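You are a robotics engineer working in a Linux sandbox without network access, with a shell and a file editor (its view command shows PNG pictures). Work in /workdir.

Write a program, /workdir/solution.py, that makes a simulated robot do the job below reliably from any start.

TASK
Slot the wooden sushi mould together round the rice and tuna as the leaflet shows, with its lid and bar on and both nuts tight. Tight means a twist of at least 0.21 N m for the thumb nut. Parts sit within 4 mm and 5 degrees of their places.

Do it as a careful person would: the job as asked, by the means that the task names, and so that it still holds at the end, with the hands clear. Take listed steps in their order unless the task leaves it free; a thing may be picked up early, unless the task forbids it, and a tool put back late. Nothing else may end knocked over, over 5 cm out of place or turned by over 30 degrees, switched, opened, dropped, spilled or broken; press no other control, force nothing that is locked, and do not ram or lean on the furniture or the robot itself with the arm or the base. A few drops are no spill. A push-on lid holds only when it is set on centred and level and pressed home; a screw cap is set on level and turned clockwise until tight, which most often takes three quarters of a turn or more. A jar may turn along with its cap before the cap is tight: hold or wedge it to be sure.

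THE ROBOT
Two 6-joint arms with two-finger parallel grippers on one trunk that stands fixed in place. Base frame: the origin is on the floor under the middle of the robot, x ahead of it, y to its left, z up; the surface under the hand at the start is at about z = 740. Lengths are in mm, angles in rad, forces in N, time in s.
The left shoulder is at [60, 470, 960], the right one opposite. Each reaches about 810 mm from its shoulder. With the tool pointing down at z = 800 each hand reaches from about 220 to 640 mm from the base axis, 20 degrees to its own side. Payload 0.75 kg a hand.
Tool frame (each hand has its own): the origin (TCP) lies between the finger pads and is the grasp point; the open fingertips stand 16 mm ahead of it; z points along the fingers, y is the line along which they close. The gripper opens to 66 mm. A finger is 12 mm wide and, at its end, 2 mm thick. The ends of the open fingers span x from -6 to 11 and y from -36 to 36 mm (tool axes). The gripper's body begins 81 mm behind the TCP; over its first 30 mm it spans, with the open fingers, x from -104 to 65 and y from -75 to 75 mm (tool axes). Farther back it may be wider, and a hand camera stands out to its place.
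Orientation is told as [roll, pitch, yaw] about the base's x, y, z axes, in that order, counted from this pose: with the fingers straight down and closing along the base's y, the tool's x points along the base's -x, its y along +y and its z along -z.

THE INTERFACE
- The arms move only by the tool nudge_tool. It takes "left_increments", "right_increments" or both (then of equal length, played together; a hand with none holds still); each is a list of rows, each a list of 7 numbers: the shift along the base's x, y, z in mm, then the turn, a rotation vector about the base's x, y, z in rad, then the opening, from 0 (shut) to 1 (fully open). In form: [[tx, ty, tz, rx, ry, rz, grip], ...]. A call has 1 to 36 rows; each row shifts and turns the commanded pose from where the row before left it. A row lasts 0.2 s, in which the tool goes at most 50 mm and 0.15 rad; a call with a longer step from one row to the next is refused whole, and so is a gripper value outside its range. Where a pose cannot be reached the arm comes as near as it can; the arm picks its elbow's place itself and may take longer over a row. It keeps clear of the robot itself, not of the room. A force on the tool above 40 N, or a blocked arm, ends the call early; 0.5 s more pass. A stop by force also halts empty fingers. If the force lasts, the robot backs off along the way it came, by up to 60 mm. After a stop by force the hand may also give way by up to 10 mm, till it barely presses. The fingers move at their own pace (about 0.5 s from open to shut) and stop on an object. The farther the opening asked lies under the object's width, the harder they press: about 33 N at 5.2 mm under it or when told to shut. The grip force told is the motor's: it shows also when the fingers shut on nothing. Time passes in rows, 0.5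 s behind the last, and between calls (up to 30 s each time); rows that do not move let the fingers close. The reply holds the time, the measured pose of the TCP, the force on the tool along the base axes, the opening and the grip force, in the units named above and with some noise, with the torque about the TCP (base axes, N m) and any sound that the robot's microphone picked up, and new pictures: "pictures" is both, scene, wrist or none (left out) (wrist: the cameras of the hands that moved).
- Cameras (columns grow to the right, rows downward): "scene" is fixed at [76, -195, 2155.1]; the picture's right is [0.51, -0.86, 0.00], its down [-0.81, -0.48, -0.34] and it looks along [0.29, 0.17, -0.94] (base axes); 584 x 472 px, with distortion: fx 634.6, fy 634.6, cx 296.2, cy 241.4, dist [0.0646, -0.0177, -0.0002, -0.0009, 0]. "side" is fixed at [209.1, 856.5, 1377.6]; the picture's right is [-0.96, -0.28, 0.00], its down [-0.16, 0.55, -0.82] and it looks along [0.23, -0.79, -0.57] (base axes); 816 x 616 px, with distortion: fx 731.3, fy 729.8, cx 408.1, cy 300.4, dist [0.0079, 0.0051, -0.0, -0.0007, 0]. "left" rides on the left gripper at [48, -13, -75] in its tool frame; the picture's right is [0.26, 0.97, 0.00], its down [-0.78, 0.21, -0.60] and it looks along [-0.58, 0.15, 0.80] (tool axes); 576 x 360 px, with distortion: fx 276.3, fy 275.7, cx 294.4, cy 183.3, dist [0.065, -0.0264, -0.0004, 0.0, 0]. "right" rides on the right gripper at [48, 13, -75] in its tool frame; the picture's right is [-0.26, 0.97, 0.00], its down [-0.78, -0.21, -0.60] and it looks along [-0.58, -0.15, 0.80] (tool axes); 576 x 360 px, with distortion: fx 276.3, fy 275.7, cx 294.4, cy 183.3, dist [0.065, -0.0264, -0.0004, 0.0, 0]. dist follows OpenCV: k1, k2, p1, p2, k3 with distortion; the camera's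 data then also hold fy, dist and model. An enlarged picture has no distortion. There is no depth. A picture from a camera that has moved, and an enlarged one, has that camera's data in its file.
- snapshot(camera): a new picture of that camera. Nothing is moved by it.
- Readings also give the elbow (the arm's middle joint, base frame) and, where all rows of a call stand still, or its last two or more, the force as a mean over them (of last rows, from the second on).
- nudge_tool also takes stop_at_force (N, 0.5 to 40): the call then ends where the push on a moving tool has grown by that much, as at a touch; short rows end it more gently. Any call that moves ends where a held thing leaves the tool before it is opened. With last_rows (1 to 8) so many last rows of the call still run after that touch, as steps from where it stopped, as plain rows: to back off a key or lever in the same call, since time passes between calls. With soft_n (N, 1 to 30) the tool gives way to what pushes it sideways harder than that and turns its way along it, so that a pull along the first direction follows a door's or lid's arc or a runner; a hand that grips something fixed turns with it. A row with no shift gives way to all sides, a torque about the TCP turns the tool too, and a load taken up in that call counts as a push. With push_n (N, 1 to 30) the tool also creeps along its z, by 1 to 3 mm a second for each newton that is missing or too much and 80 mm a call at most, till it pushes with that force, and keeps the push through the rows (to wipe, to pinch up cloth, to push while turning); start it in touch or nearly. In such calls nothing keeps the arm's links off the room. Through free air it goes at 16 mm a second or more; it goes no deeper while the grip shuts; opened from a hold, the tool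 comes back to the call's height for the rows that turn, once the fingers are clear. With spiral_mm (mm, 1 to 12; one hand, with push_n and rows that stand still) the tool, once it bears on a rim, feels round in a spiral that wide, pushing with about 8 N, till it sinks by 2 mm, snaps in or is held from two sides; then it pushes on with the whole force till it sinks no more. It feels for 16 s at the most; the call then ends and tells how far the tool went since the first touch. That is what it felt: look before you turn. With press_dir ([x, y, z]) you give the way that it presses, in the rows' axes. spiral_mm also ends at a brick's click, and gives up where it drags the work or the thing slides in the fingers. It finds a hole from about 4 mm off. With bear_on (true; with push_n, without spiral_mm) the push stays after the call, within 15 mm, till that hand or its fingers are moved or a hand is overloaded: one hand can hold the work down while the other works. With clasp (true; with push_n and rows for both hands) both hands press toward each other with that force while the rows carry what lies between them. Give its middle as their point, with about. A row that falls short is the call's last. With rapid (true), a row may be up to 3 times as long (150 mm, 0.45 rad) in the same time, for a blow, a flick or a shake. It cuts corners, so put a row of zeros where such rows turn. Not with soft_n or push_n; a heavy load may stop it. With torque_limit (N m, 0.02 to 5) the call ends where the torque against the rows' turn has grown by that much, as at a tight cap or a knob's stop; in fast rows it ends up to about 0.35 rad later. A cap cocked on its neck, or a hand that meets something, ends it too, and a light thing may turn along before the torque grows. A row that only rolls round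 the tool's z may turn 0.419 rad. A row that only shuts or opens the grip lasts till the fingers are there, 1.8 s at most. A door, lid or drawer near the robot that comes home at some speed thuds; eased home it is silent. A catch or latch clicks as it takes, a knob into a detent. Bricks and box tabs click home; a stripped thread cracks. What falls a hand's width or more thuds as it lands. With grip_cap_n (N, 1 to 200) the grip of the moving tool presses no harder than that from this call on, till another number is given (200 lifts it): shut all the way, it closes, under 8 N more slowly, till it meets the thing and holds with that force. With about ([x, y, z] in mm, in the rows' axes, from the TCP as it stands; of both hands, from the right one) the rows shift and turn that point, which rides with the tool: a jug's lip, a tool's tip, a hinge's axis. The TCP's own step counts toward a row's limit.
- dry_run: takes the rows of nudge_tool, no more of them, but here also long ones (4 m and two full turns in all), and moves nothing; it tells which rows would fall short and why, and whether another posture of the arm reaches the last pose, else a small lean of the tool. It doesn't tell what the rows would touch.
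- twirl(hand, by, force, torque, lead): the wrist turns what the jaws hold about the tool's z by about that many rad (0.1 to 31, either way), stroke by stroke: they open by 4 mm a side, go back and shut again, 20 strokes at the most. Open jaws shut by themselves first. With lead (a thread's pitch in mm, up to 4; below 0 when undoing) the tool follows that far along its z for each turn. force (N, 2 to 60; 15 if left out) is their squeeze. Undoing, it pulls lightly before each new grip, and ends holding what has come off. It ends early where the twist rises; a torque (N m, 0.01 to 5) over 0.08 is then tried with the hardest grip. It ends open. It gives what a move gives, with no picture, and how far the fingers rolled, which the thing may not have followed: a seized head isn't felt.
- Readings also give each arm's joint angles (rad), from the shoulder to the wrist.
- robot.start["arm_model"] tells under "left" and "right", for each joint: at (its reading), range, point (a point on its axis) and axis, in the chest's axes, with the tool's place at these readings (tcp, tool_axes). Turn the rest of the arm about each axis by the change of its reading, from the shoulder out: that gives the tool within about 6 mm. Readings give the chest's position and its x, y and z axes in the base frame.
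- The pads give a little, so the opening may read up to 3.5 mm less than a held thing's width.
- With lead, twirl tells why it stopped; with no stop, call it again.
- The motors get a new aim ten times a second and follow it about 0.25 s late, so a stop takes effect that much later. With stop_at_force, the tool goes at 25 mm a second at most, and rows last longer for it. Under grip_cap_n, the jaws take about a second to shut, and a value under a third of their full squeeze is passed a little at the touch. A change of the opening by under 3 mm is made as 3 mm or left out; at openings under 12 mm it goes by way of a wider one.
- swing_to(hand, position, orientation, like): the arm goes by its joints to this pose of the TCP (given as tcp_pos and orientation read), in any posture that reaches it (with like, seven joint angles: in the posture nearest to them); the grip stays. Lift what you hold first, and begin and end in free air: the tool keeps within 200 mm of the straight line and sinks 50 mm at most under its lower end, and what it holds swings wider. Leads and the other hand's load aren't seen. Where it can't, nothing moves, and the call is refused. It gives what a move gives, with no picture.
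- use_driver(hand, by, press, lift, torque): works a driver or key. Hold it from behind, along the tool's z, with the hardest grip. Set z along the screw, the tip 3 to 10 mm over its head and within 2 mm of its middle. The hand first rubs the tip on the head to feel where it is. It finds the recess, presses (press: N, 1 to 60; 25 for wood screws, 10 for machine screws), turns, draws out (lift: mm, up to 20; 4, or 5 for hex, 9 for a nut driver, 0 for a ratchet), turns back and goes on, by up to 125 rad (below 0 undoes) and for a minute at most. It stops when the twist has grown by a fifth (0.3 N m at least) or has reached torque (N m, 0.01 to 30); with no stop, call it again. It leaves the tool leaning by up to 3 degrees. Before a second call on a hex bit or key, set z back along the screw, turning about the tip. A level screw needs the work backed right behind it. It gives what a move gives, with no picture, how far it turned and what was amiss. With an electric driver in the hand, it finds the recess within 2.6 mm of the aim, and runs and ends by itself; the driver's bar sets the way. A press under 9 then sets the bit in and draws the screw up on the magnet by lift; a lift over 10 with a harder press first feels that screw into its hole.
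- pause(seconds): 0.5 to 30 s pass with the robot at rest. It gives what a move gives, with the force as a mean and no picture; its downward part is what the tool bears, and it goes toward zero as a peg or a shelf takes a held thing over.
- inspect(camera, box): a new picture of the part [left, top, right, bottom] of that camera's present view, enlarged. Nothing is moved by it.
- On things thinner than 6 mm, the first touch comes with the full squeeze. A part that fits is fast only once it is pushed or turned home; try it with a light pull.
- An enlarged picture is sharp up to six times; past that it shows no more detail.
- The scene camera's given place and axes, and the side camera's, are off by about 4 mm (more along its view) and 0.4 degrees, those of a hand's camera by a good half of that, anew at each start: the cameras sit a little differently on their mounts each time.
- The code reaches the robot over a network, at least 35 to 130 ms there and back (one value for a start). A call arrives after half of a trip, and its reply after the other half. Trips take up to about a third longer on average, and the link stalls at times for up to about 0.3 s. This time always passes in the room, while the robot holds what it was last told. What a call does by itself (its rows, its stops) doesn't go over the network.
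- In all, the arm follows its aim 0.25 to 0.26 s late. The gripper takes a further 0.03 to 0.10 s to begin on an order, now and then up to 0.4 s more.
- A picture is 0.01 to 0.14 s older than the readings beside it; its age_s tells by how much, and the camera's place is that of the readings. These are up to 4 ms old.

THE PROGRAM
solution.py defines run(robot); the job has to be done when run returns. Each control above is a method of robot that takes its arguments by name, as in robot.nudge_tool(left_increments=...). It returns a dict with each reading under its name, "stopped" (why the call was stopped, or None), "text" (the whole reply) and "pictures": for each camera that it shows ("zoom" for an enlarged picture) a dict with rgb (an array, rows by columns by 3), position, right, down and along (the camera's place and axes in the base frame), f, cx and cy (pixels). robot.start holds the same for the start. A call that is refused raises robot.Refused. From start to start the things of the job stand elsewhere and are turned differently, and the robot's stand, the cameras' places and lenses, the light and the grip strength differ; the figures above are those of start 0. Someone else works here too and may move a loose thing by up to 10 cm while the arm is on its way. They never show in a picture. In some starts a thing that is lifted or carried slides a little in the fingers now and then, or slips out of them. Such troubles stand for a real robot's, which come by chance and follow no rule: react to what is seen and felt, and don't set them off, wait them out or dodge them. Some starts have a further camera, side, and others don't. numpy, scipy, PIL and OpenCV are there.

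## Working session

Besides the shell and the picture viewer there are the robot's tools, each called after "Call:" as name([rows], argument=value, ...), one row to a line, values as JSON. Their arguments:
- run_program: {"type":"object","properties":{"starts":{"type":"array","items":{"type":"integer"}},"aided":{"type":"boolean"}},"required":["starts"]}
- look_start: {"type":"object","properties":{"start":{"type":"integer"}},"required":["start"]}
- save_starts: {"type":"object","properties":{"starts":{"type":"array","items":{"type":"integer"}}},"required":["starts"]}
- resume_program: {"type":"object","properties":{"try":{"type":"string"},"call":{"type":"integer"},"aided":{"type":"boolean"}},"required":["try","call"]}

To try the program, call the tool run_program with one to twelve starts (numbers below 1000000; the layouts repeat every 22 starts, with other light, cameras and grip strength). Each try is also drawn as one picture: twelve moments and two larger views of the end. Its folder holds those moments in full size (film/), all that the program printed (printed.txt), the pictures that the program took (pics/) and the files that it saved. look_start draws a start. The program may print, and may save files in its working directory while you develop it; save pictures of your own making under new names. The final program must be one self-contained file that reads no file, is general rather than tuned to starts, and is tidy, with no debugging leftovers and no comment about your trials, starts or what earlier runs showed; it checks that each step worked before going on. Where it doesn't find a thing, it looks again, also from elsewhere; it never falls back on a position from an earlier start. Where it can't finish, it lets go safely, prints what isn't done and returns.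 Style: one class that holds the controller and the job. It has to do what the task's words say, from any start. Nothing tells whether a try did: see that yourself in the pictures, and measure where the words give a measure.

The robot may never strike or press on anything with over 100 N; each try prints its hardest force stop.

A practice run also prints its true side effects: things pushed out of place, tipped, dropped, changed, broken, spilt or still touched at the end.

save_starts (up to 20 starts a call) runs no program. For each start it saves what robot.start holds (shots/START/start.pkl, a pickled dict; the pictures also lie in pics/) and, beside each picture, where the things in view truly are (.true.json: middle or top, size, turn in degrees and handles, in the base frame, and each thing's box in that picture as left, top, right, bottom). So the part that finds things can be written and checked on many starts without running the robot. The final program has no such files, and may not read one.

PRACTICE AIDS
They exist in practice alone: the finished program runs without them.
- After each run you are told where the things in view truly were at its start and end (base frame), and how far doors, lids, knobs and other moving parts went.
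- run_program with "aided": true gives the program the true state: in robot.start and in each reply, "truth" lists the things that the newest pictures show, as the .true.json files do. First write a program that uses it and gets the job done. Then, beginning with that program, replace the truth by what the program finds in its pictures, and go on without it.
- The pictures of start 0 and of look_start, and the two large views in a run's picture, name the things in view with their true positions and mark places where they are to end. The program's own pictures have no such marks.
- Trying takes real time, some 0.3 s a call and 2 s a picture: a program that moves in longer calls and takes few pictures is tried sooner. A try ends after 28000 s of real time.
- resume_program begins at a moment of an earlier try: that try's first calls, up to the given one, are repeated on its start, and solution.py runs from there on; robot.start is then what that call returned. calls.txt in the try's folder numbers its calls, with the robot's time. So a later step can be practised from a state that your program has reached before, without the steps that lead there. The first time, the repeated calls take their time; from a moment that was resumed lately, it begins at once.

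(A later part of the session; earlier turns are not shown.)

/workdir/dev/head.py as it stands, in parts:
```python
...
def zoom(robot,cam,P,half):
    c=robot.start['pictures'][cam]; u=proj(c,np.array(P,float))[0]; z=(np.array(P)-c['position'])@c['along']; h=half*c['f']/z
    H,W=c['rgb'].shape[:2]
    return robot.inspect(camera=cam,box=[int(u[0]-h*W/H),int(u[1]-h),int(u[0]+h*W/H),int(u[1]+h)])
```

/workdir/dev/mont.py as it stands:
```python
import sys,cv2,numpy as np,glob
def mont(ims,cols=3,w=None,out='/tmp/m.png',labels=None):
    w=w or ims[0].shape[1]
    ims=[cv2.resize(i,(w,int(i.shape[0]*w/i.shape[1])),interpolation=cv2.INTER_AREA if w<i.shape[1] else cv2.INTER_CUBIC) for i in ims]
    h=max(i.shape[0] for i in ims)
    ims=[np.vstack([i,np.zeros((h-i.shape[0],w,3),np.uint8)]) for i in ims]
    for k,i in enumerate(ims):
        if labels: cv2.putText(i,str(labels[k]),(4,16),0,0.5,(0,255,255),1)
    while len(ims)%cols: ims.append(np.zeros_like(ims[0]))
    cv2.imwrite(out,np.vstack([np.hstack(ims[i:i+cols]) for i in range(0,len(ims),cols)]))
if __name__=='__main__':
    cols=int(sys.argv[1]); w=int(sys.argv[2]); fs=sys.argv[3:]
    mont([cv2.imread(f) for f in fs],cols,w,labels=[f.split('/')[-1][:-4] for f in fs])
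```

View /tmp/m.png

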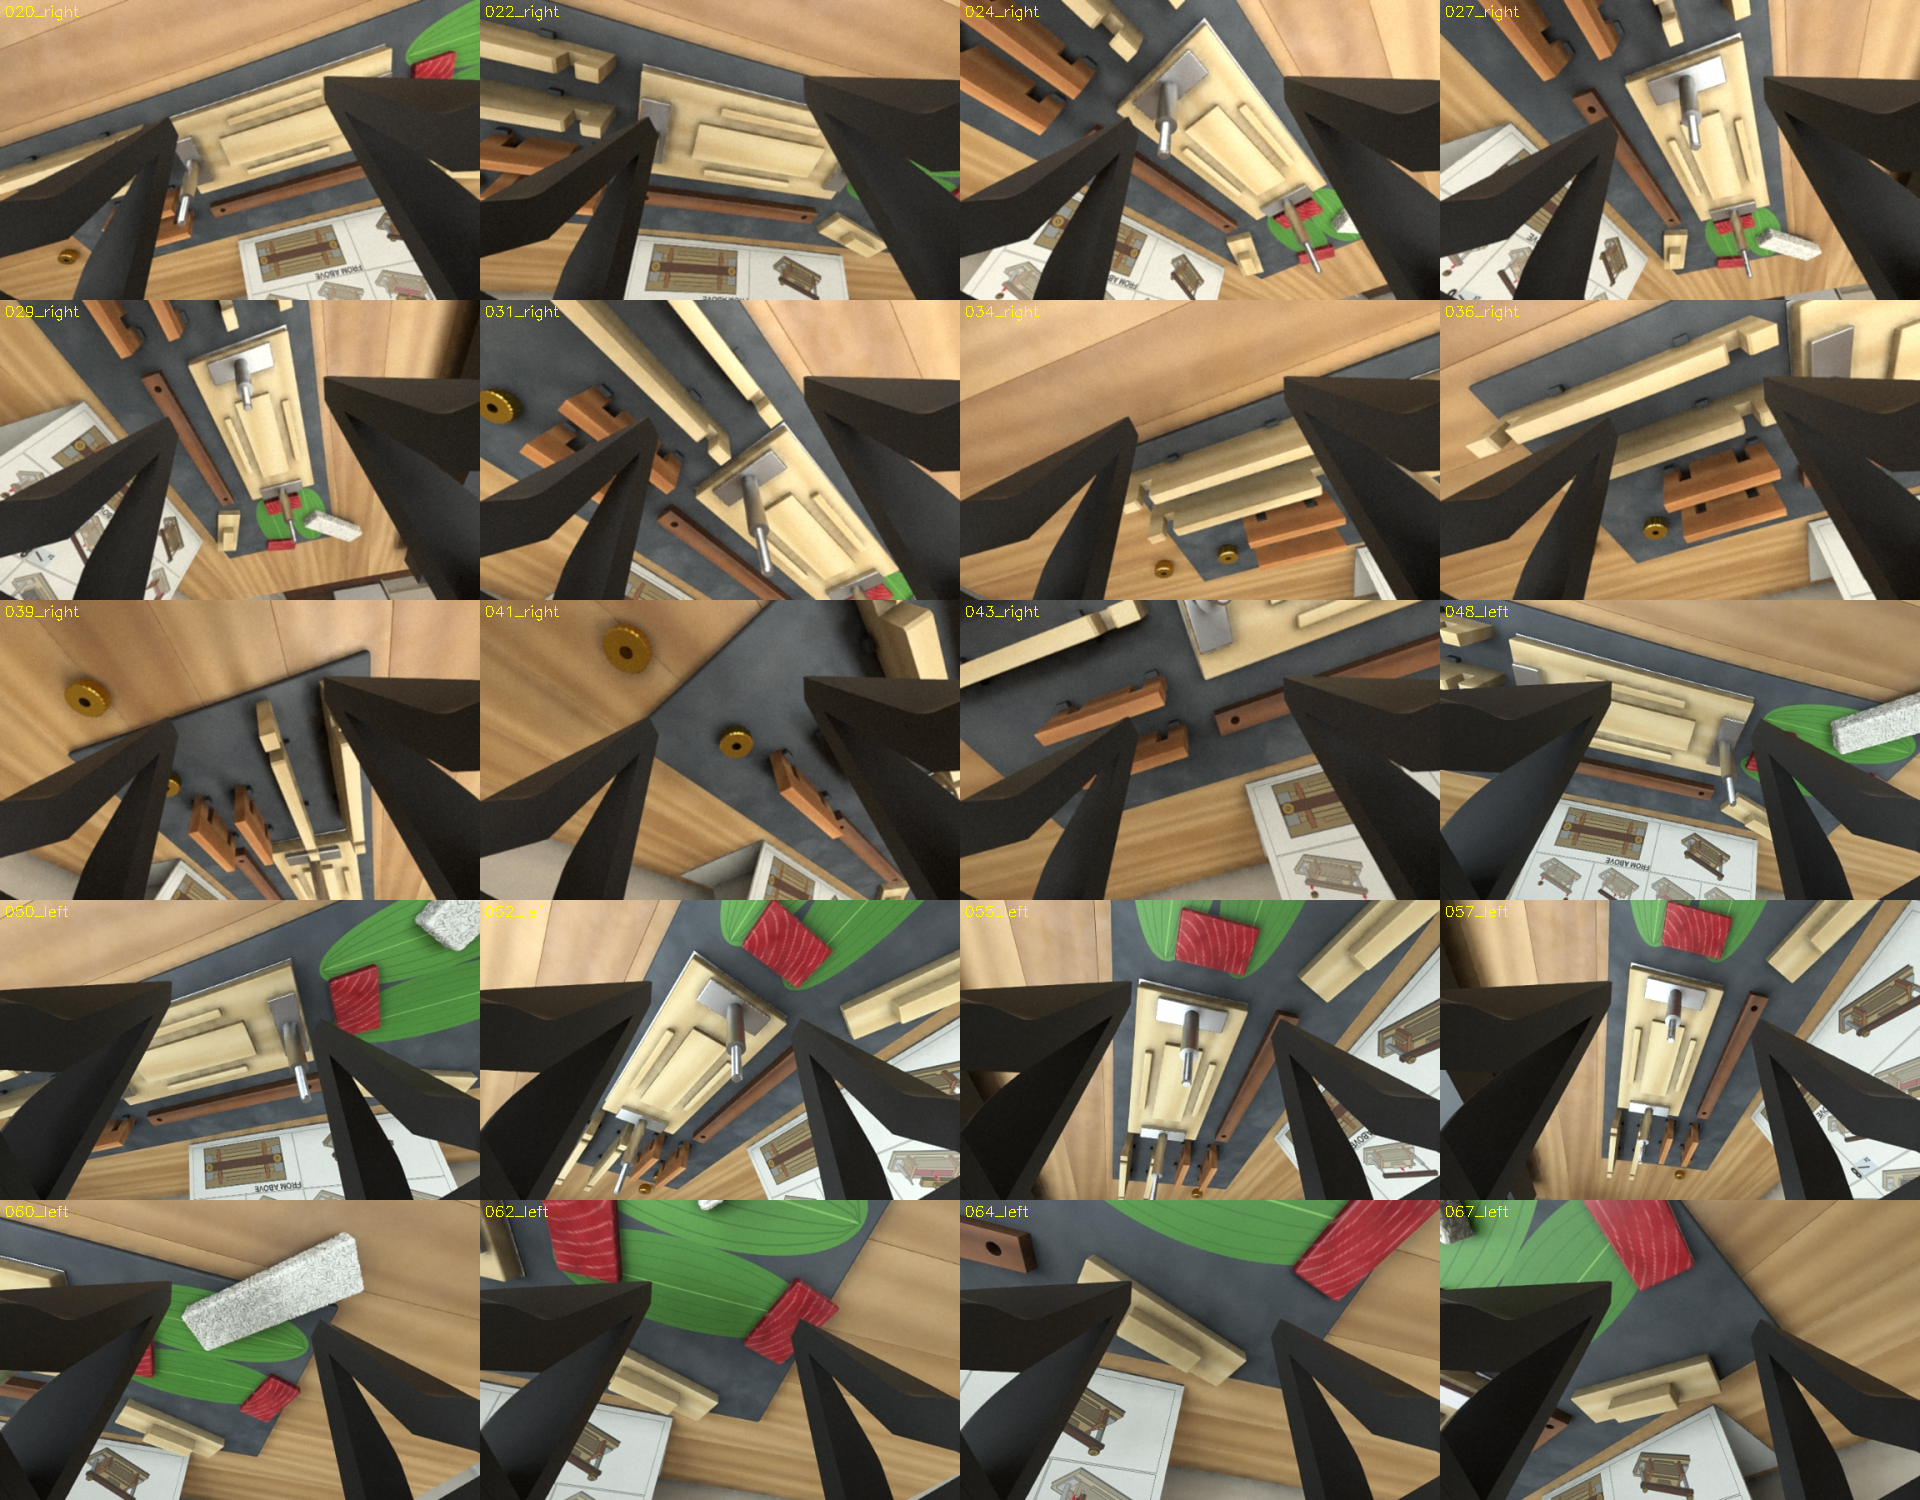

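```bash
cd /workdir; cat > dev/util.py <<'E'
import json,cv2,numpy as np,pickle,glob,re,os
from scipy.spatial.transform import Rotation as Rot
def load(path):
    d=json.load(open(path.replace('.png','.json'))); d={k:(np.array(v) if isinstance(v,list) else v) for k,v in d.items()}
    d['rgb']=cv2.imread(path)[:,:,::-1].copy(); return d
def backproj(c,u,v,z):
    d=c['along']+c['right']*(u-c['cx'])/c['f']+c['down']*(v-c['cy'])/c.get('fy',c['f'])
    return c['position']+d*(z-c['position'][2])/d[2]
E
python3 - <<'E'
import sys; sys.path.insert(0,'dev')
from util import *
c=load('runs/004_start0/pics/011_zoom.png')
R=Rot.from_euler('z',156,degrees=True).as_matrix(); o=np.array([374,71,749])
def loc(u,v,z): return (R.T@(backproj(c,u,v,749+z)-o)).round(1)
print('plate',[loc(*p,2) for p in[(50,313),(591,603),(765,439)]])
for z in (18,20,22): print('wood',z,[loc(*p,z) for p in[(55,285),(595,566),(762,408),(237,168)]])
for z in (26,28): 
  print('plat',z,[loc(*p,z) for p in[(219,282),(516,430),(582,376),(289,237)]])
  print('rail',[loc(*p,z) for p in[(219,323),(443,439),(456,430),(230,316)]])
  print('rail',[loc(*p,z) for p in[(343,239),(563,342),(574,334),(354,231)]])
  print('foot',[loc(*p,z) for p in[(563,485),(621,516),(728,419),(96,251),(139,272),(255,196),(213,176)]])
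print('stud',loc(674,234,132),loc(170,22,132))
for z in(90,94,98): print('sh',z,loc(666,312,z),loc(173,92,z))
E
```

```text
plate [array([-145.3,  -55.7,    2. ]), array([144.3, -56.9,   2. ]), array([145.2,  73.4,   2. ])]
wood 18 [array([-142.5,  -54.3,   18. ]), array([142.5, -54. ,  18. ]), array([142.3,  71.9,  18. ]), array([-142.8,   71.3,   18. ])]
wood 20 [array([-140.5,  -56.3,   20. ]), array([143.6, -55.9,  20. ]), array([143.4,  69.6,  20. ]), array([-140.7,   69. ,   20. ])]
wood 22 [array([-138.5,  -58.2,   22. ]), array([144.7, -57.9,  22. ]), array([144.5,  67.2,  22. ]), array([-138.7,   66.6,   22. ])]
plat 26 [array([-80.9, -13.9,  26. ]), array([ 77.9, -14.3,  26. ]), array([78.5, 32.8, 26. ]), array([-79.5,  33.1,  26. ])]
rail [array([-61.2, -36.8,  26. ]), array([ 58.7, -38. ,  26. ]), array([ 59.3, -30. ,  26. ]), array([-60.9, -29.9,  26. ])]
rail [array([-59.9,  47.7,  26. ]), array([59.3, 47.3, 26. ]), array([59.7, 55.1, 26. ]), array([-60. ,  55.9,  26. ])]
foot [array([111.5, -30.5,  26. ]), array([138.8, -31.4,  26. ]), array([139.7,  47.2,  26. ]), array([-138.6,  -31.4,   26. ]), array([-112.9,  -31. ,   26. ]), array([-112.8,   49. ,   26. ]), array([-138.9,   49.3,   26. ])]
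plat 28 [array([-79.1, -16. ,  28. ]), array([ 79.2, -16.4,  28. ]), array([79.8, 30.5, 28. ]), array([-77.7,  30.9,  28. ])]
rail [array([-59.4, -38.9,  28. ]), array([ 60.1, -40. ,  28. ]), array([ 60.7, -32. ,  28. ]), array([-59.1, -32. ,  28. ])]
rail [array([-58.1,  45.4,  28. ]), array([60.7, 45. , 28. ]), array([61.1, 52.8, 28. ]), array([-58.3,  53.6,  28. ])]
foot [array([112.7, -32.6,  28. ]), array([139.9, -33.5,  28. ]), array([140.8,  44.9,  28. ]), array([-136.6,  -33.4,   28. ]), array([-111.,  -33.,   28.]), array([-110.9,   46.7,   28. ]), array([-136.8,   47. ,   28. ])]
stud [125.8   7.3 132. ] [-125.1    6.2  132. ]
sh 90 [122.6  15.   90. ] [-132.4   15.3   90. ]
sh 94 [125.2  10.1  94. ] [-128.    10.4   94. ]
sh 98 [127.7   5.1  98. ] [-123.5    5.4   98. ]
```

```bash
cd /workdir; cat > dev/geom.py <<'E'
import itertools
from types import SimpleNamespace as Record

import cv2
import numpy as np
from scipy.spatial.transform import Rotation

X, Y, Z = np.eye(3)


# ---------------------------------------------------------------- poses (4 x 4, mm)

def pose(place=(0, 0, 0), turn=(0, 0, 0)):
    """The pose with this origin and this rotation vector or matrix."""
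    out, turn = np.eye(4), np.asarray(turn, float)
    out[:3, :3] = turn if turn.ndim == 2 else cv2.Rodrigues(turn)[0]
    out[:3, 3] = place
    return out


def inverse(frame):
    return pose(-frame[:3, :3].T @ frame[:3, 3], frame[:3, :3].T)


def rotvec(matrix):
    return Rotation.from_matrix(matrix[:3, :3]).as_rotvec()


def offset(start, end):
    """Shift and turn from one pose to another, in the axes of the first."""
    step = inverse(start) @ end
    return np.r_[step[:3, 3], rotvec(step)]


def apply(frame, points):
    return np.asarray(points, float) @ frame[:3, :3].T + frame[:3, 3]


def unit(vectors):
    return vectors / (np.linalg.norm(vectors, axis=-1, keepdims=True) + 1e-12)


def heading(frame):
    return np.arctan2(frame[1, 0], frame[0, 0])


def wrap(angle, period=2 * np.pi):
    return (angle + period / 2) % period - period / 2


# ---------------------------------------------------------------- shapes and their edges

def block(length, width, bottom, top, x=0.0, y=0.0, bevel=0.0):
    """An upright box as (middle, half sizes, edge radius)."""
    return (np.array([x, y, (bottom + top) / 2]), np.array([length, width, top - bottom]) / 2, bevel)


def rod(diameter, bottom, top, x=0.0, bevel=0.0):
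    """An upright cylinder as (middle, half sizes, edge radius)."""
    return block(diameter, diameter, bottom, top, x, 0.0, bevel)


def contains(model, points, margin=0.0):
    """Which of the points lie in the solid, grown by the margin."""
    inside = np.zeros(len(points), bool)
    for middle, half, _ in model.blocks:
        inside |= (np.abs(points - middle) < half + margin).all(1)
    for middle, half, _ in model.rods:
        away = points - middle
        inside |= (np.hypot(away[:, 0], away[:, 1]) < half[0] + margin) & (np.abs(away[:, 2]) < half[2] + margin)
    return inside


def shape(blocks=(), rods=(), holes=(), spacing=3.0):
    """A solid, with points along its edges and the normals of the two faces at each."""
    model = Record(blocks=blocks, rods=rods, holes=holes, spacing=spacing)
    rows = []
    for middle, half, bevel in blocks:
        for along, one, two in itertools.product(range(3), (-1, 1), (-1, 1)):
            first, second = one * np.eye(3)[along - 1], two * np.eye(3)[along - 2]
            reach = half[along] - bevel - 0.8
            count = int(2 * reach / spacing + 0.63)
            for share in (np.arange(count) + 0.5) / max(count, 1) * 2 - 1:
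                point = middle + half * (first + second) + share * reach * np.eye(3)[along]
                rows.append([*point, *first, *second, bevel])
    for (middle, half, bevel), outward in [(r, 1) for r in rods] + [(h, -1) for h in holes]:
        count = max(16, int(2 * np.pi * half[0] / spacing + 0.37))
        for angle, end in itertools.product(np.arange(count) * 2 * np.pi / count, (-1, 1)):
            radial = np.array([np.cos(angle), np.sin(angle), 0])
            rows.append([*(middle + half * (radial + end * Z)), *(end * Z), *(outward * radial), bevel])
    rows = np.array(rows)
    points, first, second = rows[:, :3], rows[:, 3:6], rows[:, 6:9]
    beside = contains(model, points + 0.2 * (first - second)) | contains(model, points + 0.2 * (second - first))
    ahead = contains(model, points + 0.2 * (first + second))
    bore = np.arange(len(rows)) >= len(rows) - sum(2 * max(16, int(2 * np.pi * h[1][0] / spacing + 0.37)) for h in holes)
    keep = ~(beside | ahead) | bore
    model.points, model.first, model.second = points[keep], first[keep], second[keep]
    model.bevel, model.bore = rows[keep, 9], bore[keep]
    corners = np.array([m + s * h for m, h, _ in (*blocks, *rods) for s in (-1, 1)])
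    model.low, model.high = corners.min(0), corners.max(0)
    return model


def hides(model, eye, points, shrink=0.0):
    """Which of the points the solid hides from the eye (all in the solid's frame)."""
    rays = eye - points
    rays = np.where(np.abs(rays) < 1e-6, 1e-6, rays)
    hidden = np.zeros(len(points), bool)
    for middle, half, bevel in model.blocks:
        half = half - shrink - 0.3 * bevel
        one, two = (middle - half - points) / rays, (middle + half - points) / rays
        hidden |= np.maximum(np.minimum(one, two).max(1), 0) < np.minimum(np.maximum(one, two).min(1), 1)
    for middle, half, bevel in model.rods:
        half, start = half - shrink - 0.3 * bevel, points - middle
        flat = (rays[:, :2] ** 2).sum(1)
        nearest = -(start[:, :2] * rays[:, :2]).sum(1) / flat
        spread = nearest ** 2 - ((start[:, :2] ** 2).sum(1) - half[0] ** 2) / flat
        root = np.sqrt(np.maximum(spread, 0))
        one, two = (-half[2] - start[:, 2]) / rays[:, 2], (half[2] - start[:, 2]) / rays[:, 2]
        enter = np.maximum.reduce([nearest - root, np.minimum(one, two), np.zeros(len(points))])
        leave = np.minimum.reduce([nearest + root, np.maximum(one, two), np.ones(len(points))])
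        hidden |= (spread > 0) & (enter < leave)
    return hidden


def outline(model, eye):
    """Edge points that the eye sees, their directions, and the outward normal at each."""
    sight = unit(eye - model.points)
    facing = np.c_[(sight * model.first).sum(1), (sight * model.second).sum(1)]
    along, normal = np.cross(model.first, model.second), (model.first + model.second) / np.sqrt(2)
    grazing = unit(np.cross(along, sight))
    grazing *= np.sign((grazing * normal).sum(1))[:, None]
    rim = facing.min(1) < 0.05
    normal = np.where(rim[:, None], grazing, normal)
    points = model.points + model.bevel[:, None] * (normal - model.first - model.second)
    keep = np.where(model.bore, facing[:, 0], facing.max(1)) > 0.05
    parts = [(points[keep], along[keep], normal[keep], rim[keep] & ~model.bore[keep])]
    for middle, half, bevel in model.rods:
        away = np.linalg.norm((eye - middle)[:2])
        count = int(2 * (half[2] - bevel) / model.spacing + 0.37)
        if away > 1.2 * half[0]:
            heights = ((np.arange(count) + 0.5) / max(count, 1) * 2 - 1) * (half[2] - bevel - 0.8)
            for side in (-1, 1):
                angle = np.arctan2(*(eye - middle)[1::-1]) + side * np.arccos(half[0] / away)
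                radial = np.array([np.cos(angle), np.sin(angle), 0])
                parts.append((middle + half[0] * radial + np.outer(heights, Z), np.tile(Z, (count, 1)),
                              np.tile(radial, (count, 1)), np.ones(count, bool)))
    points, along, normal, rim = (np.concatenate(column) for column in zip(*parts))
    seen = ~hides(model, eye, points + 0.3 * normal, 0.1)
    return points[seen], along[seen], normal[seen], rim[seen]


# ---------------------------------------------------------------- pictures

def project(view, points):
    """Pixels of points given in the camera's frame."""
    return view.f * points[..., :2] / np.maximum(points[..., 2:], 1e-3) + view.centre


def sample(image, pixels):
    pixels = pixels.astype(np.float32)
    flat = pixels.reshape(len(pixels), -1, 2)
    values = cv2.remap(image, flat[..., 0], flat[..., 1], cv2.INTER_LINEAR, borderMode=cv2.BORDER_REPLICATE)
    return values.reshape(pixels.shape[:-1] + image.shape[2:])
E
cat > dev/dimfit.py <<'E'
import sys; sys.path.insert(0,'/workdir/dev')
from geom import *
from util import load
import scipy.optimize as so
def mkview(c):
    rgb=c['rgb']
    if 'dist' in c:
        K=np.array([[c['f'],0,c['cx']],[0,c['fy'],c['cy']],[0,0,1]]); K2=K.copy(); K2[1,1]=c['f']
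        rgb=cv2.undistort(rgb,K,c['dist'],None,K2)
    return Record(rgb=rgb,img=cv2.GaussianBlur(rgb.astype(np.float32),(0,0),0.8),T=pose(c['position'],Rotation.from_matrix(np.c_[c['right'],c['down'],c['along']]).as_matrix()),f=c['f'],centre=np.array([c['cx'],c['cy']]))
def measure(v,M,T,R):
    # T: body in camera
    P,A,N,rim=outline(M,inverse(T)[:3,3])
    u=project(v,apply(T,P)); t=unit(project(v,apply(T,P+0.1*A))-u); n=np.c_[-t[:,1],t[:,0]]
    H,W=v.img.shape[:2]; ok=(u[:,0]>3)&(u[:,1]>3)&(u[:,0]<W-4)&(u[:,1]<H-4)
    s=np.arange(-R-1,R+1.01,0.5)
    prof=np.mean([sample(v.img,u[:,None]+s[None,:,None]*n[:,None]+k*t[:,None]) for k in(-2,-1,0,1,2)],0)
    g=np.linalg.norm(prof[:,2:]-prof[:,:-2],axis=2); s=s[1:-1]
    pk=(g[:,1:-1]>=g[:,:-2])&(g[:,1:-1]>g[:,2:])
    sc=g[:,1:-1]*pk*np.exp(-0.5*(s[1:-1]/(0.6*R))**2)
    k=sc.argmax(1)+1; i=np.arange(len(u)); a,b,c=g[i,k-1],g[i,k],g[i,k+1]
    d=s[k]+0.5*0.5*(a-c)/np.minimum(a-2*b+c,-1e-6)
    w=ok*(sc.max(1)>0)*np.clip((b-2)/8,0,1)
    d=np.where(w>0,d,0)
    return u,n,d,w,P
def draw(v,M,T,im=None,col=(0,255,0),k=1):
    im=cv2.resize(v.rgb[:,:,::-1],None,fx=k,fy=k,interpolation=cv2.INTER_CUBIC) if im is None else im
    P,A,N,rim=outline(M,inverse(T)[:3,3])
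    for p in (project(v,apply(T,P))+.5)*k-.5:
        if abs(p).max()<1e4: cv2.circle(im,(int(p[0]*16),int(p[1]*16)),10,col,-1,cv2.LINE_AA,4)
    return im
def shift_search(v,M,T,R=30):
    P,A,N,rim=outline(M,inverse(T)[:3,3])
    u=project(v,apply(T,P)); t=unit(project(v,apply(T,P+0.1*A))-u); n=np.c_[-t[:,1],t[:,0]]
    im=cv2.GaussianBlur(v.img,(0,0),1.2); gx=cv2.Sobel(im,-1,1,0)/8; gy=cv2.Sobel(im,-1,0,1)/8
    best=None
    sh=np.array(list(itertools.product(range(-R,R+1,2),repeat=2)),float)
    px=u[:,None]+sh[None]
    g=np.linalg.norm(sample(gx,px)*n[:,0,None,None]+sample(gy,px)*n[:,1,None,None],axis=2)
    s=sh[np.minimum(g,10).sum(0).argmax()]
    return pose(turn=[-s[1]/v.f,s[0]/v.f,0])@T
def fit(views,Ts,mk,dims,free,Rs=(8,6,4,3,3),verbose=True):
    dims=dict(dims); Ts=list(Ts)
    for it,R in enumerate(Rs):
        fr=free if it>=2 else []
        M=mk(**dims); Md=[mk(**{**dims,k:dims[k]+1e-4}) for k in fr]
        n=6*len(views)+len(fr); H=np.zeros((n,n)); b=np.zeros(n); rs=[]
        for j,(v,T) in enumerate(zip(views,Ts)):
            u,nn,d,w,P=measure(v,M,T,R); J=np.zeros((len(u),n))
            for a in range(6):
                e=np.zeros(6); e[a]=1e-4
                J[:,6*j+a]=((project(v,apply(T@pose(e[:3],e[3:]),P))-u)*nn).sum(1)/1e-4
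            for a,m in enumerate(Md):
                P2=outline(m,inverse(T)[:3,3])[0]
                if len(P2)==len(P): J[:,6*len(views)+a]=((project(v,apply(T,P2))-u)*nn).sum(1)/1e-4
            w=w/(1+(d/(R/4))**2)
            H+=J.T@(J*w[:,None]); b+=J.T@(w*d); rs.append(np.sqrt((w*d*d).sum()/w.sum()))
        H+=np.diag([.01]*3+[100.]*3)[np.ix_(np.arange(6),np.arange(6))].diagonal().tolist().__mul__(len(views)).__add__([.5]*len(fr))*np.eye(n)
        x=np.linalg.solve(H,b)
        Ts=[T@pose(x[6*j:6*j+3],x[6*j+3:6*j+6]) for j,T in enumerate(Ts)]
        for a,k in enumerate(fr): dims[k]+=x[6*len(views)+a]
    if verbose: print('rms',np.round(rs,2),{k:round(float(dims[k]),2) for k in free})
    return Ts,dims
def base(pl=2,wl=286,ww=126,wt=20,fl=158,fw=48,ft=26,rl=120,rw=8,ry=42.5,rt=26,px=126,ftl=28,ftw=80,ftt=26,pd=18,ph=96,sd=8,sh=132,b=1.5):
    return shape([block(290,130,0,pl),block(wl,ww,pl,wt,bevel=b),block(fl,fw,wt-3,ft,bevel=b)]+[block(rl,rw,wt-3,rt,y=s*ry,bevel=b) for s in(-1,1)]+[block(ftl,ftw,wt-3,ftt,x=s*px,bevel=1) for s in(-1,1)],
      [rod(pd,ftt,ph,s*px) for s in(-1,1)]+[rod(sd,ph,sh,s*px,1) for s in(-1,1)])
E
cat > /tmp/t.py <<'E'
import sys; sys.path.insert(0,'/workdir/dev')
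from dimfit import *
import inspect
from mont import mont
D={k:p.default for k,p in inspect.signature(base).parameters.items()}
B0=pose([374,71,749],[0,0,np.radians(156)]); B7=pose([452,20,749],[0,0,-np.pi/2])
L=[('runs/004_start0/pics/011_zoom.png',B0),('runs/006_start7/pics/006_zoom.png',B7),('runs/006_start7/pics/012_zoom.png',B7)]
vs=[mkview(load(f)) for f,_ in L]; Ts=[shift_search(v,base(),inverse(v.T)@B) for v,(f,B) in zip(vs,L)]
Ts,D=fit(vs,Ts,base,D,[k for k in D if k not in('b','pl')],(8,6,4,3,3,3,2,2))
mont([draw(v,base(**D),T) for v,T in zip(vs,Ts)][::2],2)
E
python3 /tmp/t.py
```

```text
rms [0.33 0.34 0.49] {'wl': 288.55, 'ww': 127.61, 'wt': 19.44, 'fl': 159.44, 'fw': 48.88, 'ft': 28.25, 'rl': 120.77, 'rw': 9.58, 'ry': 43.25, 'rt': 27.67, 'px': 126.7, 'ftl': 28.48, 'ftw': 79.7, 'ftt': 27.4, 'pd': 17.02, 'ph': 96.63, 'sd': 7.62, 'sh': 133.33}
```

View /tmp/m.png

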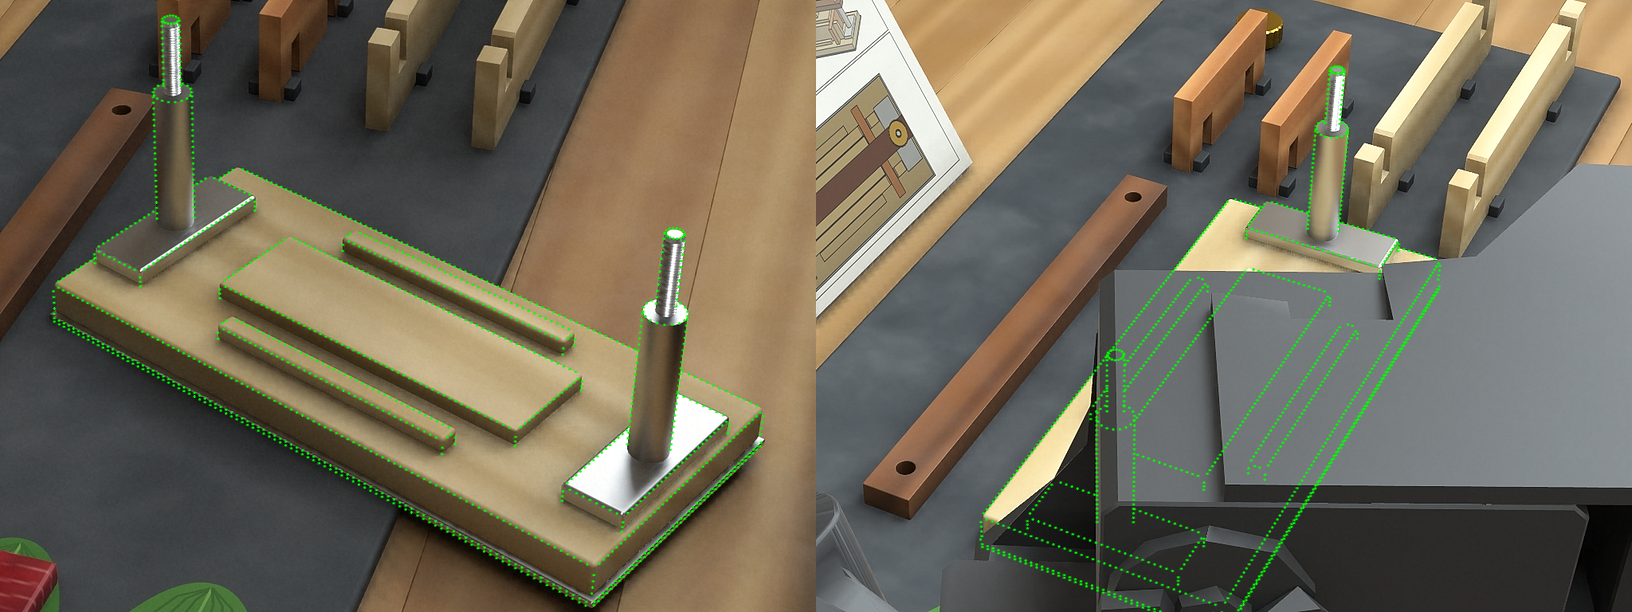

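```bash
cd /workdir; cat dev/head.py - > solution.py <<'E'
def run(robot):
    T=robot.start['truth']; L=[]
    for t in T:
        n=t['name']; c=np.array(t['centre']); d=np.array([np.cos(np.radians(t['yaw'])),np.sin(np.radians(t['yaw'])),0])
        if 'board' in n or 'leaf' in n: continue
        hh={'mould base':125,'long wall':90,'end wall':60,'mould lid':70,'clamp bar':110,'thumb nut':55,'rice bar':70,'tuna slice':55}[n]
        for cam in(('side','scene') if n in('mould base','clamp bar') else ('side',)):
            try: L.append((t,cam,zoom(robot,cam,c,hh)['pictures']['zoom']))
            except robot.Refused as e: pass
    pickle.dump(L,open('log.pkl','wb'))
E
```

```text
(no output)
```

Call:
run_program(starts=[6,5,11,21], aided=true)

```text
start 6: the program ran to its end; ended at 2 s after 14 calls; force stops 0; side effects: none; picture: runs/007_start6/film.png
truly, at the start (base frame, mm): mould base middle [396.0, 139.0, 815.0], turned -154.0 degrees; rice bar middle [336.0, 437.0, 760.0], turned -6.0 degrees; tuna slice middle [659.0, 385.0, 752.0], turned -94.0 degrees; tuna slice middle [390.0, 308.0, 754.0], turned 16.0 degrees; long wall middle [398.0, -173.0, 774.0], turned -89.0 degrees; long wall middle [453.0, -172.0, 774.0], turned -89.0 degrees; end wall middle [512.0, -125.0, 774.0], turned -89.0 degrees; end wall middle [567.0, -124.0, 774.0], turned -89.0 degrees; mould lid middle [511.0, 473.0, 765.0], turned -121.0 degrees; clamp bar middle [631.0, 100.0, 756.0], turned 90.0 degrees; thumb nut middle [583.0, -249.0, 757.0], turned -109.0 degrees; thumb nut middle [658.0, -142.0, 757.0], turned 1.0 degrees; black cutting board middle [507.0, 109.0, 748.0], turned -89.0 degrees
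truly, at the end (base frame, mm): mould base middle [396.0, 139.0, 815.0], turned -154.0 degrees; rice bar middle [336.0, 437.0, 760.0], turned -6.0 degrees; tuna slice middle [659.0, 385.0, 752.0], turned -94.0 degrees; tuna slice middle [390.0, 308.0, 754.0], turned 16.0 degrees; long wall middle [398.0, -173.0, 774.0], turned -89.0 degrees; long wall middle [453.0, -172.0, 774.0], turned -89.0 degrees; end wall middle [512.0, -125.0, 774.0], turned -89.0 degrees; end wall middle [567.0, -124.0, 774.0], turned -89.0 degrees; mould lid middle [511.0, 473.0, 765.0], turned -121.0 degrees; clamp bar middle [631.0, 100.0, 756.0], turned 90.0 degrees; thumb nut middle [583.0, -249.0, 757.0], turned -109.0 degrees; thumb nut middle [658.0, -142.0, 757.0], turned 1.0 degrees; black cutting board middle [507.0, 109.0, 748.0], turned -89.0 degrees

start 5: the program ran to its end; ended at 2 s after 14 calls; force stops 0; side effects: none; picture: runs/007_start5/film.png
truly, at the start (base frame, mm): mould base middle [398.0, 27.0, 815.0], turned -93.0 degrees; rice bar middle [348.0, 354.0, 761.0], turned 137.0 degrees; tuna slice middle [488.0, 412.0, 754.0], turned -24.0 degrees; tuna slice middle [486.0, 235.0, 754.0], turned 29.0 degrees; long wall middle [372.0, -257.0, 774.0], turned -91.0 degrees; long wall middle [427.0, -258.0, 774.0], turned -91.0 degrees; end wall middle [488.0, -214.0, 774.0], turned -91.0 degrees; end wall middle [543.0, -215.0, 774.0], turned -91.0 degrees; mould lid middle [643.0, 298.0, 765.0], turned -21.0 degrees; clamp bar middle [552.0, 20.0, 756.0], turned -91.0 degrees; thumb nut middle [588.0, -249.0, 757.0], turned 87.0 degrees; thumb nut middle [511.0, -318.0, 757.0], turned 163.0 degrees; black cutting board middle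 [492.0, 21.0, 748.0], turned -91.0 degrees
truly, at the end (base frame, mm): mould base middle [398.0, 27.0, 815.0], turned -93.0 degrees; rice bar middle [348.0, 354.0, 761.0], turned 137.0 degrees; tuna slice middle [488.0, 412.0, 754.0], turned -24.0 degrees; tuna slice middle [486.0, 235.0, 754.0], turned 29.0 degrees; long wall middle [372.0, -257.0, 774.0], turned -91.0 degrees; long wall middle [427.0, -258.0, 774.0], turned -91.0 degrees; end wall middle [488.0, -214.0, 774.0], turned -91.0 degrees; end wall middle [543.0, -215.0, 774.0], turned -91.0 degrees; mould lid middle [643.0, 298.0, 765.0], turned -21.0 degrees; clamp bar middle [552.0, 20.0, 756.0], turned -91.0 degrees; thumb nut middle [588.0, -249.0, 757.0], turned 87.0 degrees; thumb nut middle [511.0, -318.0, 757.0], turned 163.0 degrees; black cutting board middle [492.0, 21.0, 748.0], turned -91.0 degrees

start 11: the program ran to its end; ended at 2 s after 14 calls; force stops 0; side effects: none; picture: runs/007_start11/film.png
truly, at the start (base frame, mm): mould base middle [361.0, 35.0, 815.0], turned 5.0 degrees; rice bar middle [367.0, 385.0, 761.0], turned 46.0 degrees; tuna slice middle [500.0, 435.0, 754.0], turned -173.0 degrees; tuna slice middle [503.0, 331.0, 754.0], turned 75.0 degrees; long wall middle [392.0, -210.0, 774.0], turned -90.0 degrees; long wall middle [447.0, -210.0, 774.0], turned -90.0 degrees; end wall middle [507.0, -165.0, 774.0], turned -90.0 degrees; end wall middle [562.0, -165.0, 774.0], turned -90.0 degrees; mould lid middle [640.0, 321.0, 765.0], turned -90.0 degrees; clamp bar middle [567.0, 70.0, 756.0], turned -90.0 degrees; thumb nut middle [582.0, -323.0, 757.0], turned -104.0 degrees; thumb nut middle [520.0, -358.0, 748.0], turned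 -39.0 degrees; black cutting board middle [507.0, 70.0, 748.0], turned -90.0 degrees
truly, at the end (base frame, mm): mould base middle [361.0, 35.0, 815.0], turned 5.0 degrees; rice bar middle [367.0, 385.0, 761.0], turned 46.0 degrees; tuna slice middle [500.0, 435.0, 754.0], turned -173.0 degrees; tuna slice middle [503.0, 331.0, 754.0], turned 75.0 degrees; long wall middle [392.0, -210.0, 774.0], turned -90.0 degrees; long wall middle [447.0, -210.0, 774.0], turned -90.0 degrees; end wall middle [507.0, -165.0, 774.0], turned -90.0 degrees; end wall middle [562.0, -165.0, 774.0], turned -90.0 degrees; mould lid middle [640.0, 321.0, 765.0], turned -90.0 degrees; clamp bar middle [567.0, 70.0, 756.0], turned -90.0 degrees; thumb nut middle [582.0, -323.0, 757.0], turned -104.0 degrees; thumb nut middle [520.0, -358.0, 748.0], turned -39.0 degrees; black cutting board middle [507.0, 70.0, 748.0], turned -90.0 degrees

start 21: the program ran to its end; ended at 1 s after 14 calls; force stops 0; side effects: none; picture: runs/007_start21/film.png
truly, at the start (base frame, mm): mould base middle [442.0, 17.0, 815.0], turned 176.0 degrees; rice bar middle [368.0, 348.0, 757.0], turned 111.0 degrees; tuna slice middle [488.0, 270.0, 754.0], turned 67.0 degrees; tuna slice middle [598.0, 312.0, 754.0], turned -178.0 degrees; long wall middle [445.0, -220.0, 774.0], turned -90.0 degrees; long wall middle [500.0, -219.0, 774.0], turned -90.0 degrees; end wall middle [559.0, -174.0, 774.0], turned -90.0 degrees; end wall middle [614.0, -174.0, 774.0], turned -90.0 degrees; mould lid middle [646.0, 447.0, 765.0], turned -125.0 degrees; clamp bar middle [618.0, 61.0, 756.0], turned -90.0 degrees; thumb nut middle [702.0, -297.0, 757.0], turned 130.0 degrees; thumb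 nut middle [584.0, -274.0, 757.0], turned 142.0 degrees; black cutting board middle [558.0, 61.0, 748.0], turned -90.0 degrees
truly, at the end (base frame, mm): mould base middle [442.0, 17.0, 815.0], turned 176.0 degrees; rice bar middle [368.0, 348.0, 757.0], turned 111.0 degrees; tuna slice middle [488.0, 270.0, 754.0], turned 67.0 degrees; tuna slice middle [598.0, 312.0, 754.0], turned -178.0 degrees; long wall middle [445.0, -220.0, 774.0], turned -90.0 degrees; long wall middle [500.0, -219.0, 774.0], turned -90.0 degrees; end wall middle [559.0, -174.0, 774.0], turned -90.0 degrees; end wall middle [614.0, -174.0, 774.0], turned -90.0 degrees; mould lid middle [646.0, 447.0, 765.0], turned -125.0 degrees; clamp bar middle [618.0, 61.0, 756.0], turned -90.0 degrees; thumb nut middle [702.0, -297.0, 757.0], turned 130.0 degrees; thumb nut middle [584.0, -274.0, 757.0], turned 142.0 degrees; black cutting board middle [558.0, 61.0, 748.0], turned -90.0 degrees
```

```bash
cd /workdir; cat >> dev/dimfit.py <<'E'
def longwall(L=220,t=12,h=50,si=79.5,so=92.5,sb=25,b=0.):
    e=(L/2-so)
    return shape([block(L,t,0,sb,bevel=b),block(2*si,t,sb,h,bevel=b)]+[block(e,t,sb,h,x=s*(so+e/2),bevel=b) for s in(-1,1)])
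def endwall(L=110,t=12,h=50,si=24.5,so=37.5,sb=25,b=0.):
    e=(L/2-so)
    return shape([block(L,t,sb,h,bevel=b),block(2*si,t,0,sb,bevel=b)]+[block(e,t,0,sb,x=s*(so+e/2),bevel=b) for s in(-1,1)])
def lid(L=157,w=48,t=16,hl=70,hw=24,h=32,b=1.5):
    return shape([block(L,w,0,t,bevel=b),block(hl,hw,t-3,h,bevel=b)])
def bar(L=290,w=26,h=14,px=126,hd=10,b=0.):
    return shape([block(L,w,0,h,bevel=b)],[],[rod(hd,0,h,s*px) for s in(-1,1)])
def nut(d=30,h=16,hd=8,b=1.):
    return shape([],[rod(d,0,h,0,b)],[rod(hd,0,h)])
def rice(L=155,w=46,h=24,b=2.): return shape([block(L,w,0,h,bevel=b)])
def tuna(L=76,w=46,h=11,b=2.): return shape([block(L,w,0,h,bevel=b)])
MK={'mould base':base,'long wall':longwall,'end wall':endwall,'mould lid':lid,'clamp bar':bar,'thumb nut':nut,'rice bar':rice,'tuna slice':tuna}
def truepose(t):
    return pose([t['centre'][0],t['centre'][1],t['foot_top_z'][0]],[0,0,np.radians(t['yaw'])])
E
cat > /tmp/t.py <<'E'
import sys; sys.path.insert(0,'/workdir/dev')
from dimfit import *
import inspect,pickle
from mont import mont
L=sum([pickle.load(open(f'runs/007_start{s}/log.pkl','rb')) for s in(6,5,11,21)],[])
name=sys.argv[1]; mk=MK[name]; free=sys.argv[2].split(',')
D={k:p.default for k,p in inspect.signature(mk).parameters.items()}
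for a in sys.argv[3:]: k,v=a.split('='); D[k]=float(v)
L=[x for x in L if x[0]['name']==name and x[0]['tilt']==0]
vs=[mkview(c) for t,cam,c in L]; Ts=[shift_search(v,mk(**D),inverse(v.T)@truepose(t[0]),50) for v,t in zip(vs,L)]
Ts,D=fit(vs,Ts,mk,D,free,(10,8,8,6,4,3,3,3,2,2))
mont([draw(v,mk(**D),T) for v,T in zip(vs,Ts)][:8],4,500)
E
python3 /tmp/t.py 'mould base' wl,ww,wt,fl,fw,ft,rl,rw,ry,rt,px,ftl,ftw,ftt,pd,ph,sd
```

```text
rms [0.31 0.33 0.38 0.3  0.28 0.28 0.35 0.27] {'wl': 288.13, 'ww': 127.07, 'wt': 19.07, 'fl': 158.93, 'fw': 49.02, 'ft': 27.75, 'rl': 120.45, 'rw': 9.88, 'ry': 42.97, 'rt': 27.15, 'px': 126.63, 'ftl': 27.65, 'ftw': 79.39, 'ftt': 27.32, 'pd': 16.97, 'ph': 96.12, 'sd': 7.91}
```

View /tmp/m.png

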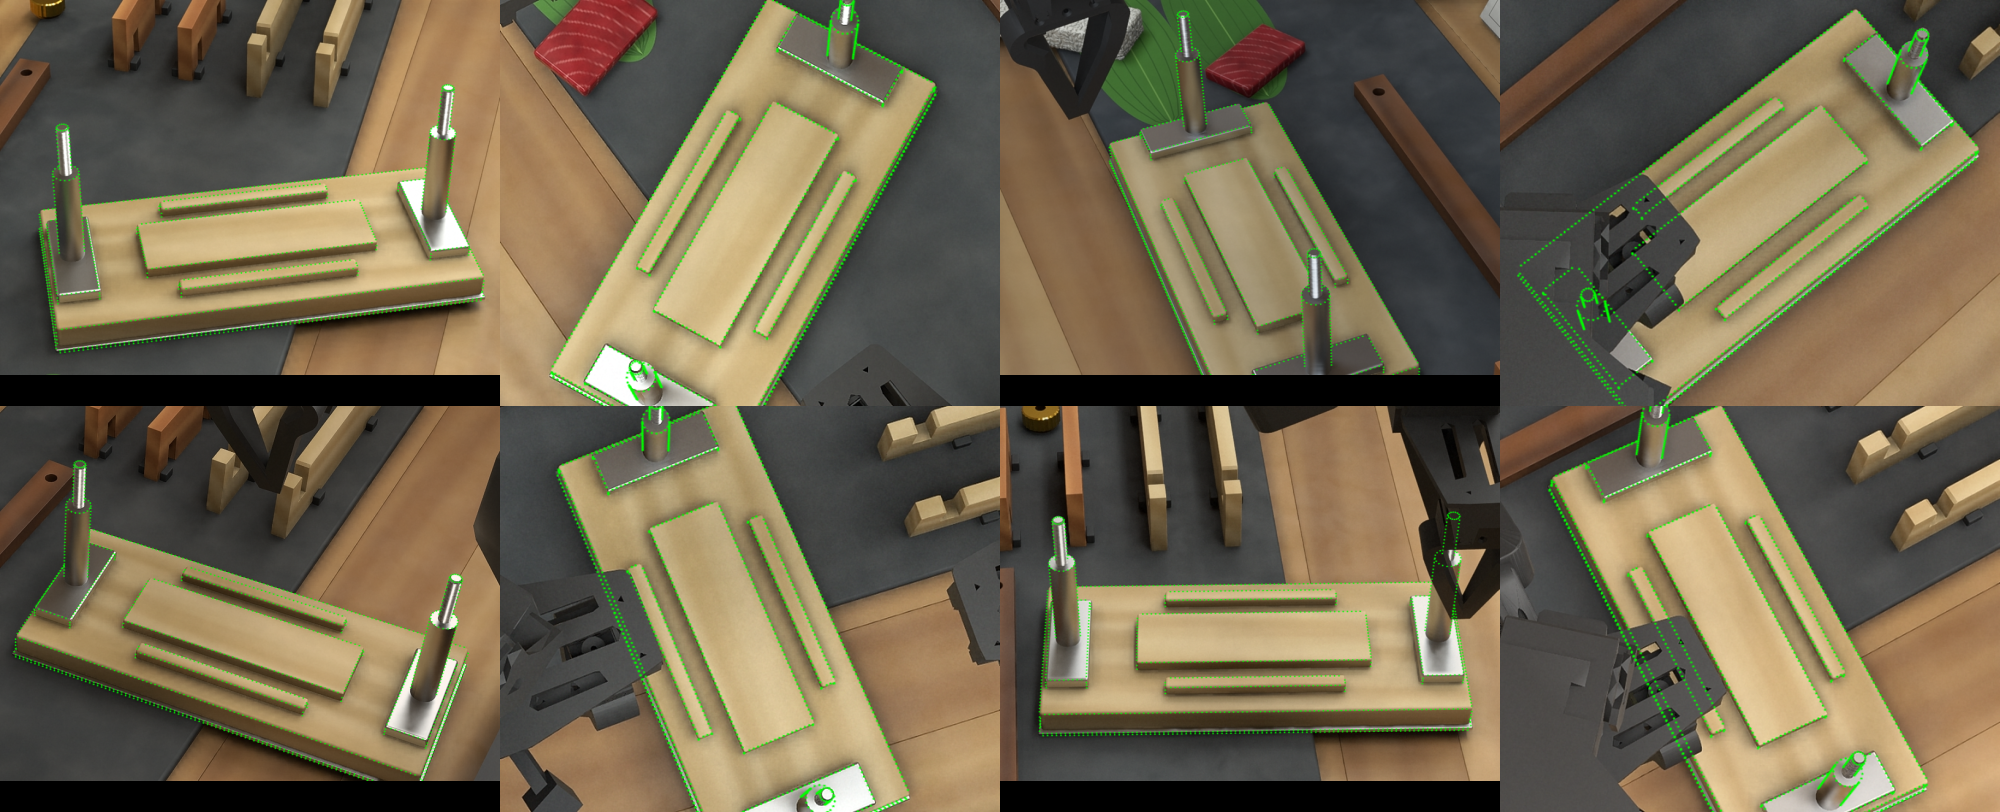

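```bash
cd /workdir; python3 /tmp/t.py 'long wall' si,so,sb,t; cp /tmp/m.png /tmp/m1.png; python3 /tmp/t.py 'end wall' si,so,sb,t; cp /tmp/m.png /tmp/m2.png;  python3 /tmp/t.py 'mould lid' t,hl,hw,w; cp /tmp/m.png /tmp/m3.png; python3 /tmp/t.py 'clamp bar' px,hd,w,h; python3 /tmp/t.py 'thumb nut' hd,h; python3 /tmp/t.py 'rice bar' w,h; python3 /tmp/t.py 'tuna slice' w,h
python3 - <<'E'
import cv2,numpy as np
a=[cv2.imread(f'/tmp/m{i}.png') for i in(1,2,3)]
cv2.imwrite('/tmp/m.png',np.vstack([a[0][:376],a[1][-376:],a[2][:376]]))
E
```

```text
rms [0.24 0.22 0.26 0.26 0.21 0.35 0.23 0.36] {'si': 79.69, 'so': 92.7, 'sb': 24.35, 't': 12.1}
rms [0.19 0.2  0.17 0.16 0.2  0.21 0.29 0.27] {'si': 24.38, 'so': 37.83, 'sb': 25.45, 't': 11.95}
rms [0.41 0.46 0.33 0.28] {'t': 13.59, 'hl': 69.78, 'hw': 23.87, 'w': 47.67}
rms [0.16 0.06 0.09 0.12 0.13 0.07 0.18 0.11] {'px': 126.11, 'hd': 9.55, 'w': 25.79, 'h': 13.55}
rms [0.53 0.42 0.63 0.59 0.47 0.57 0.51 0.46] {'hd': 8.24, 'h': 14.95}
rms [0.61 0.51] {'w': 43.68, 'h': 24.15}
rms [0.24 0.24 0.24 0.32 0.38 0.42 0.31] {'w': 46.6, 'h': 10.55}
```

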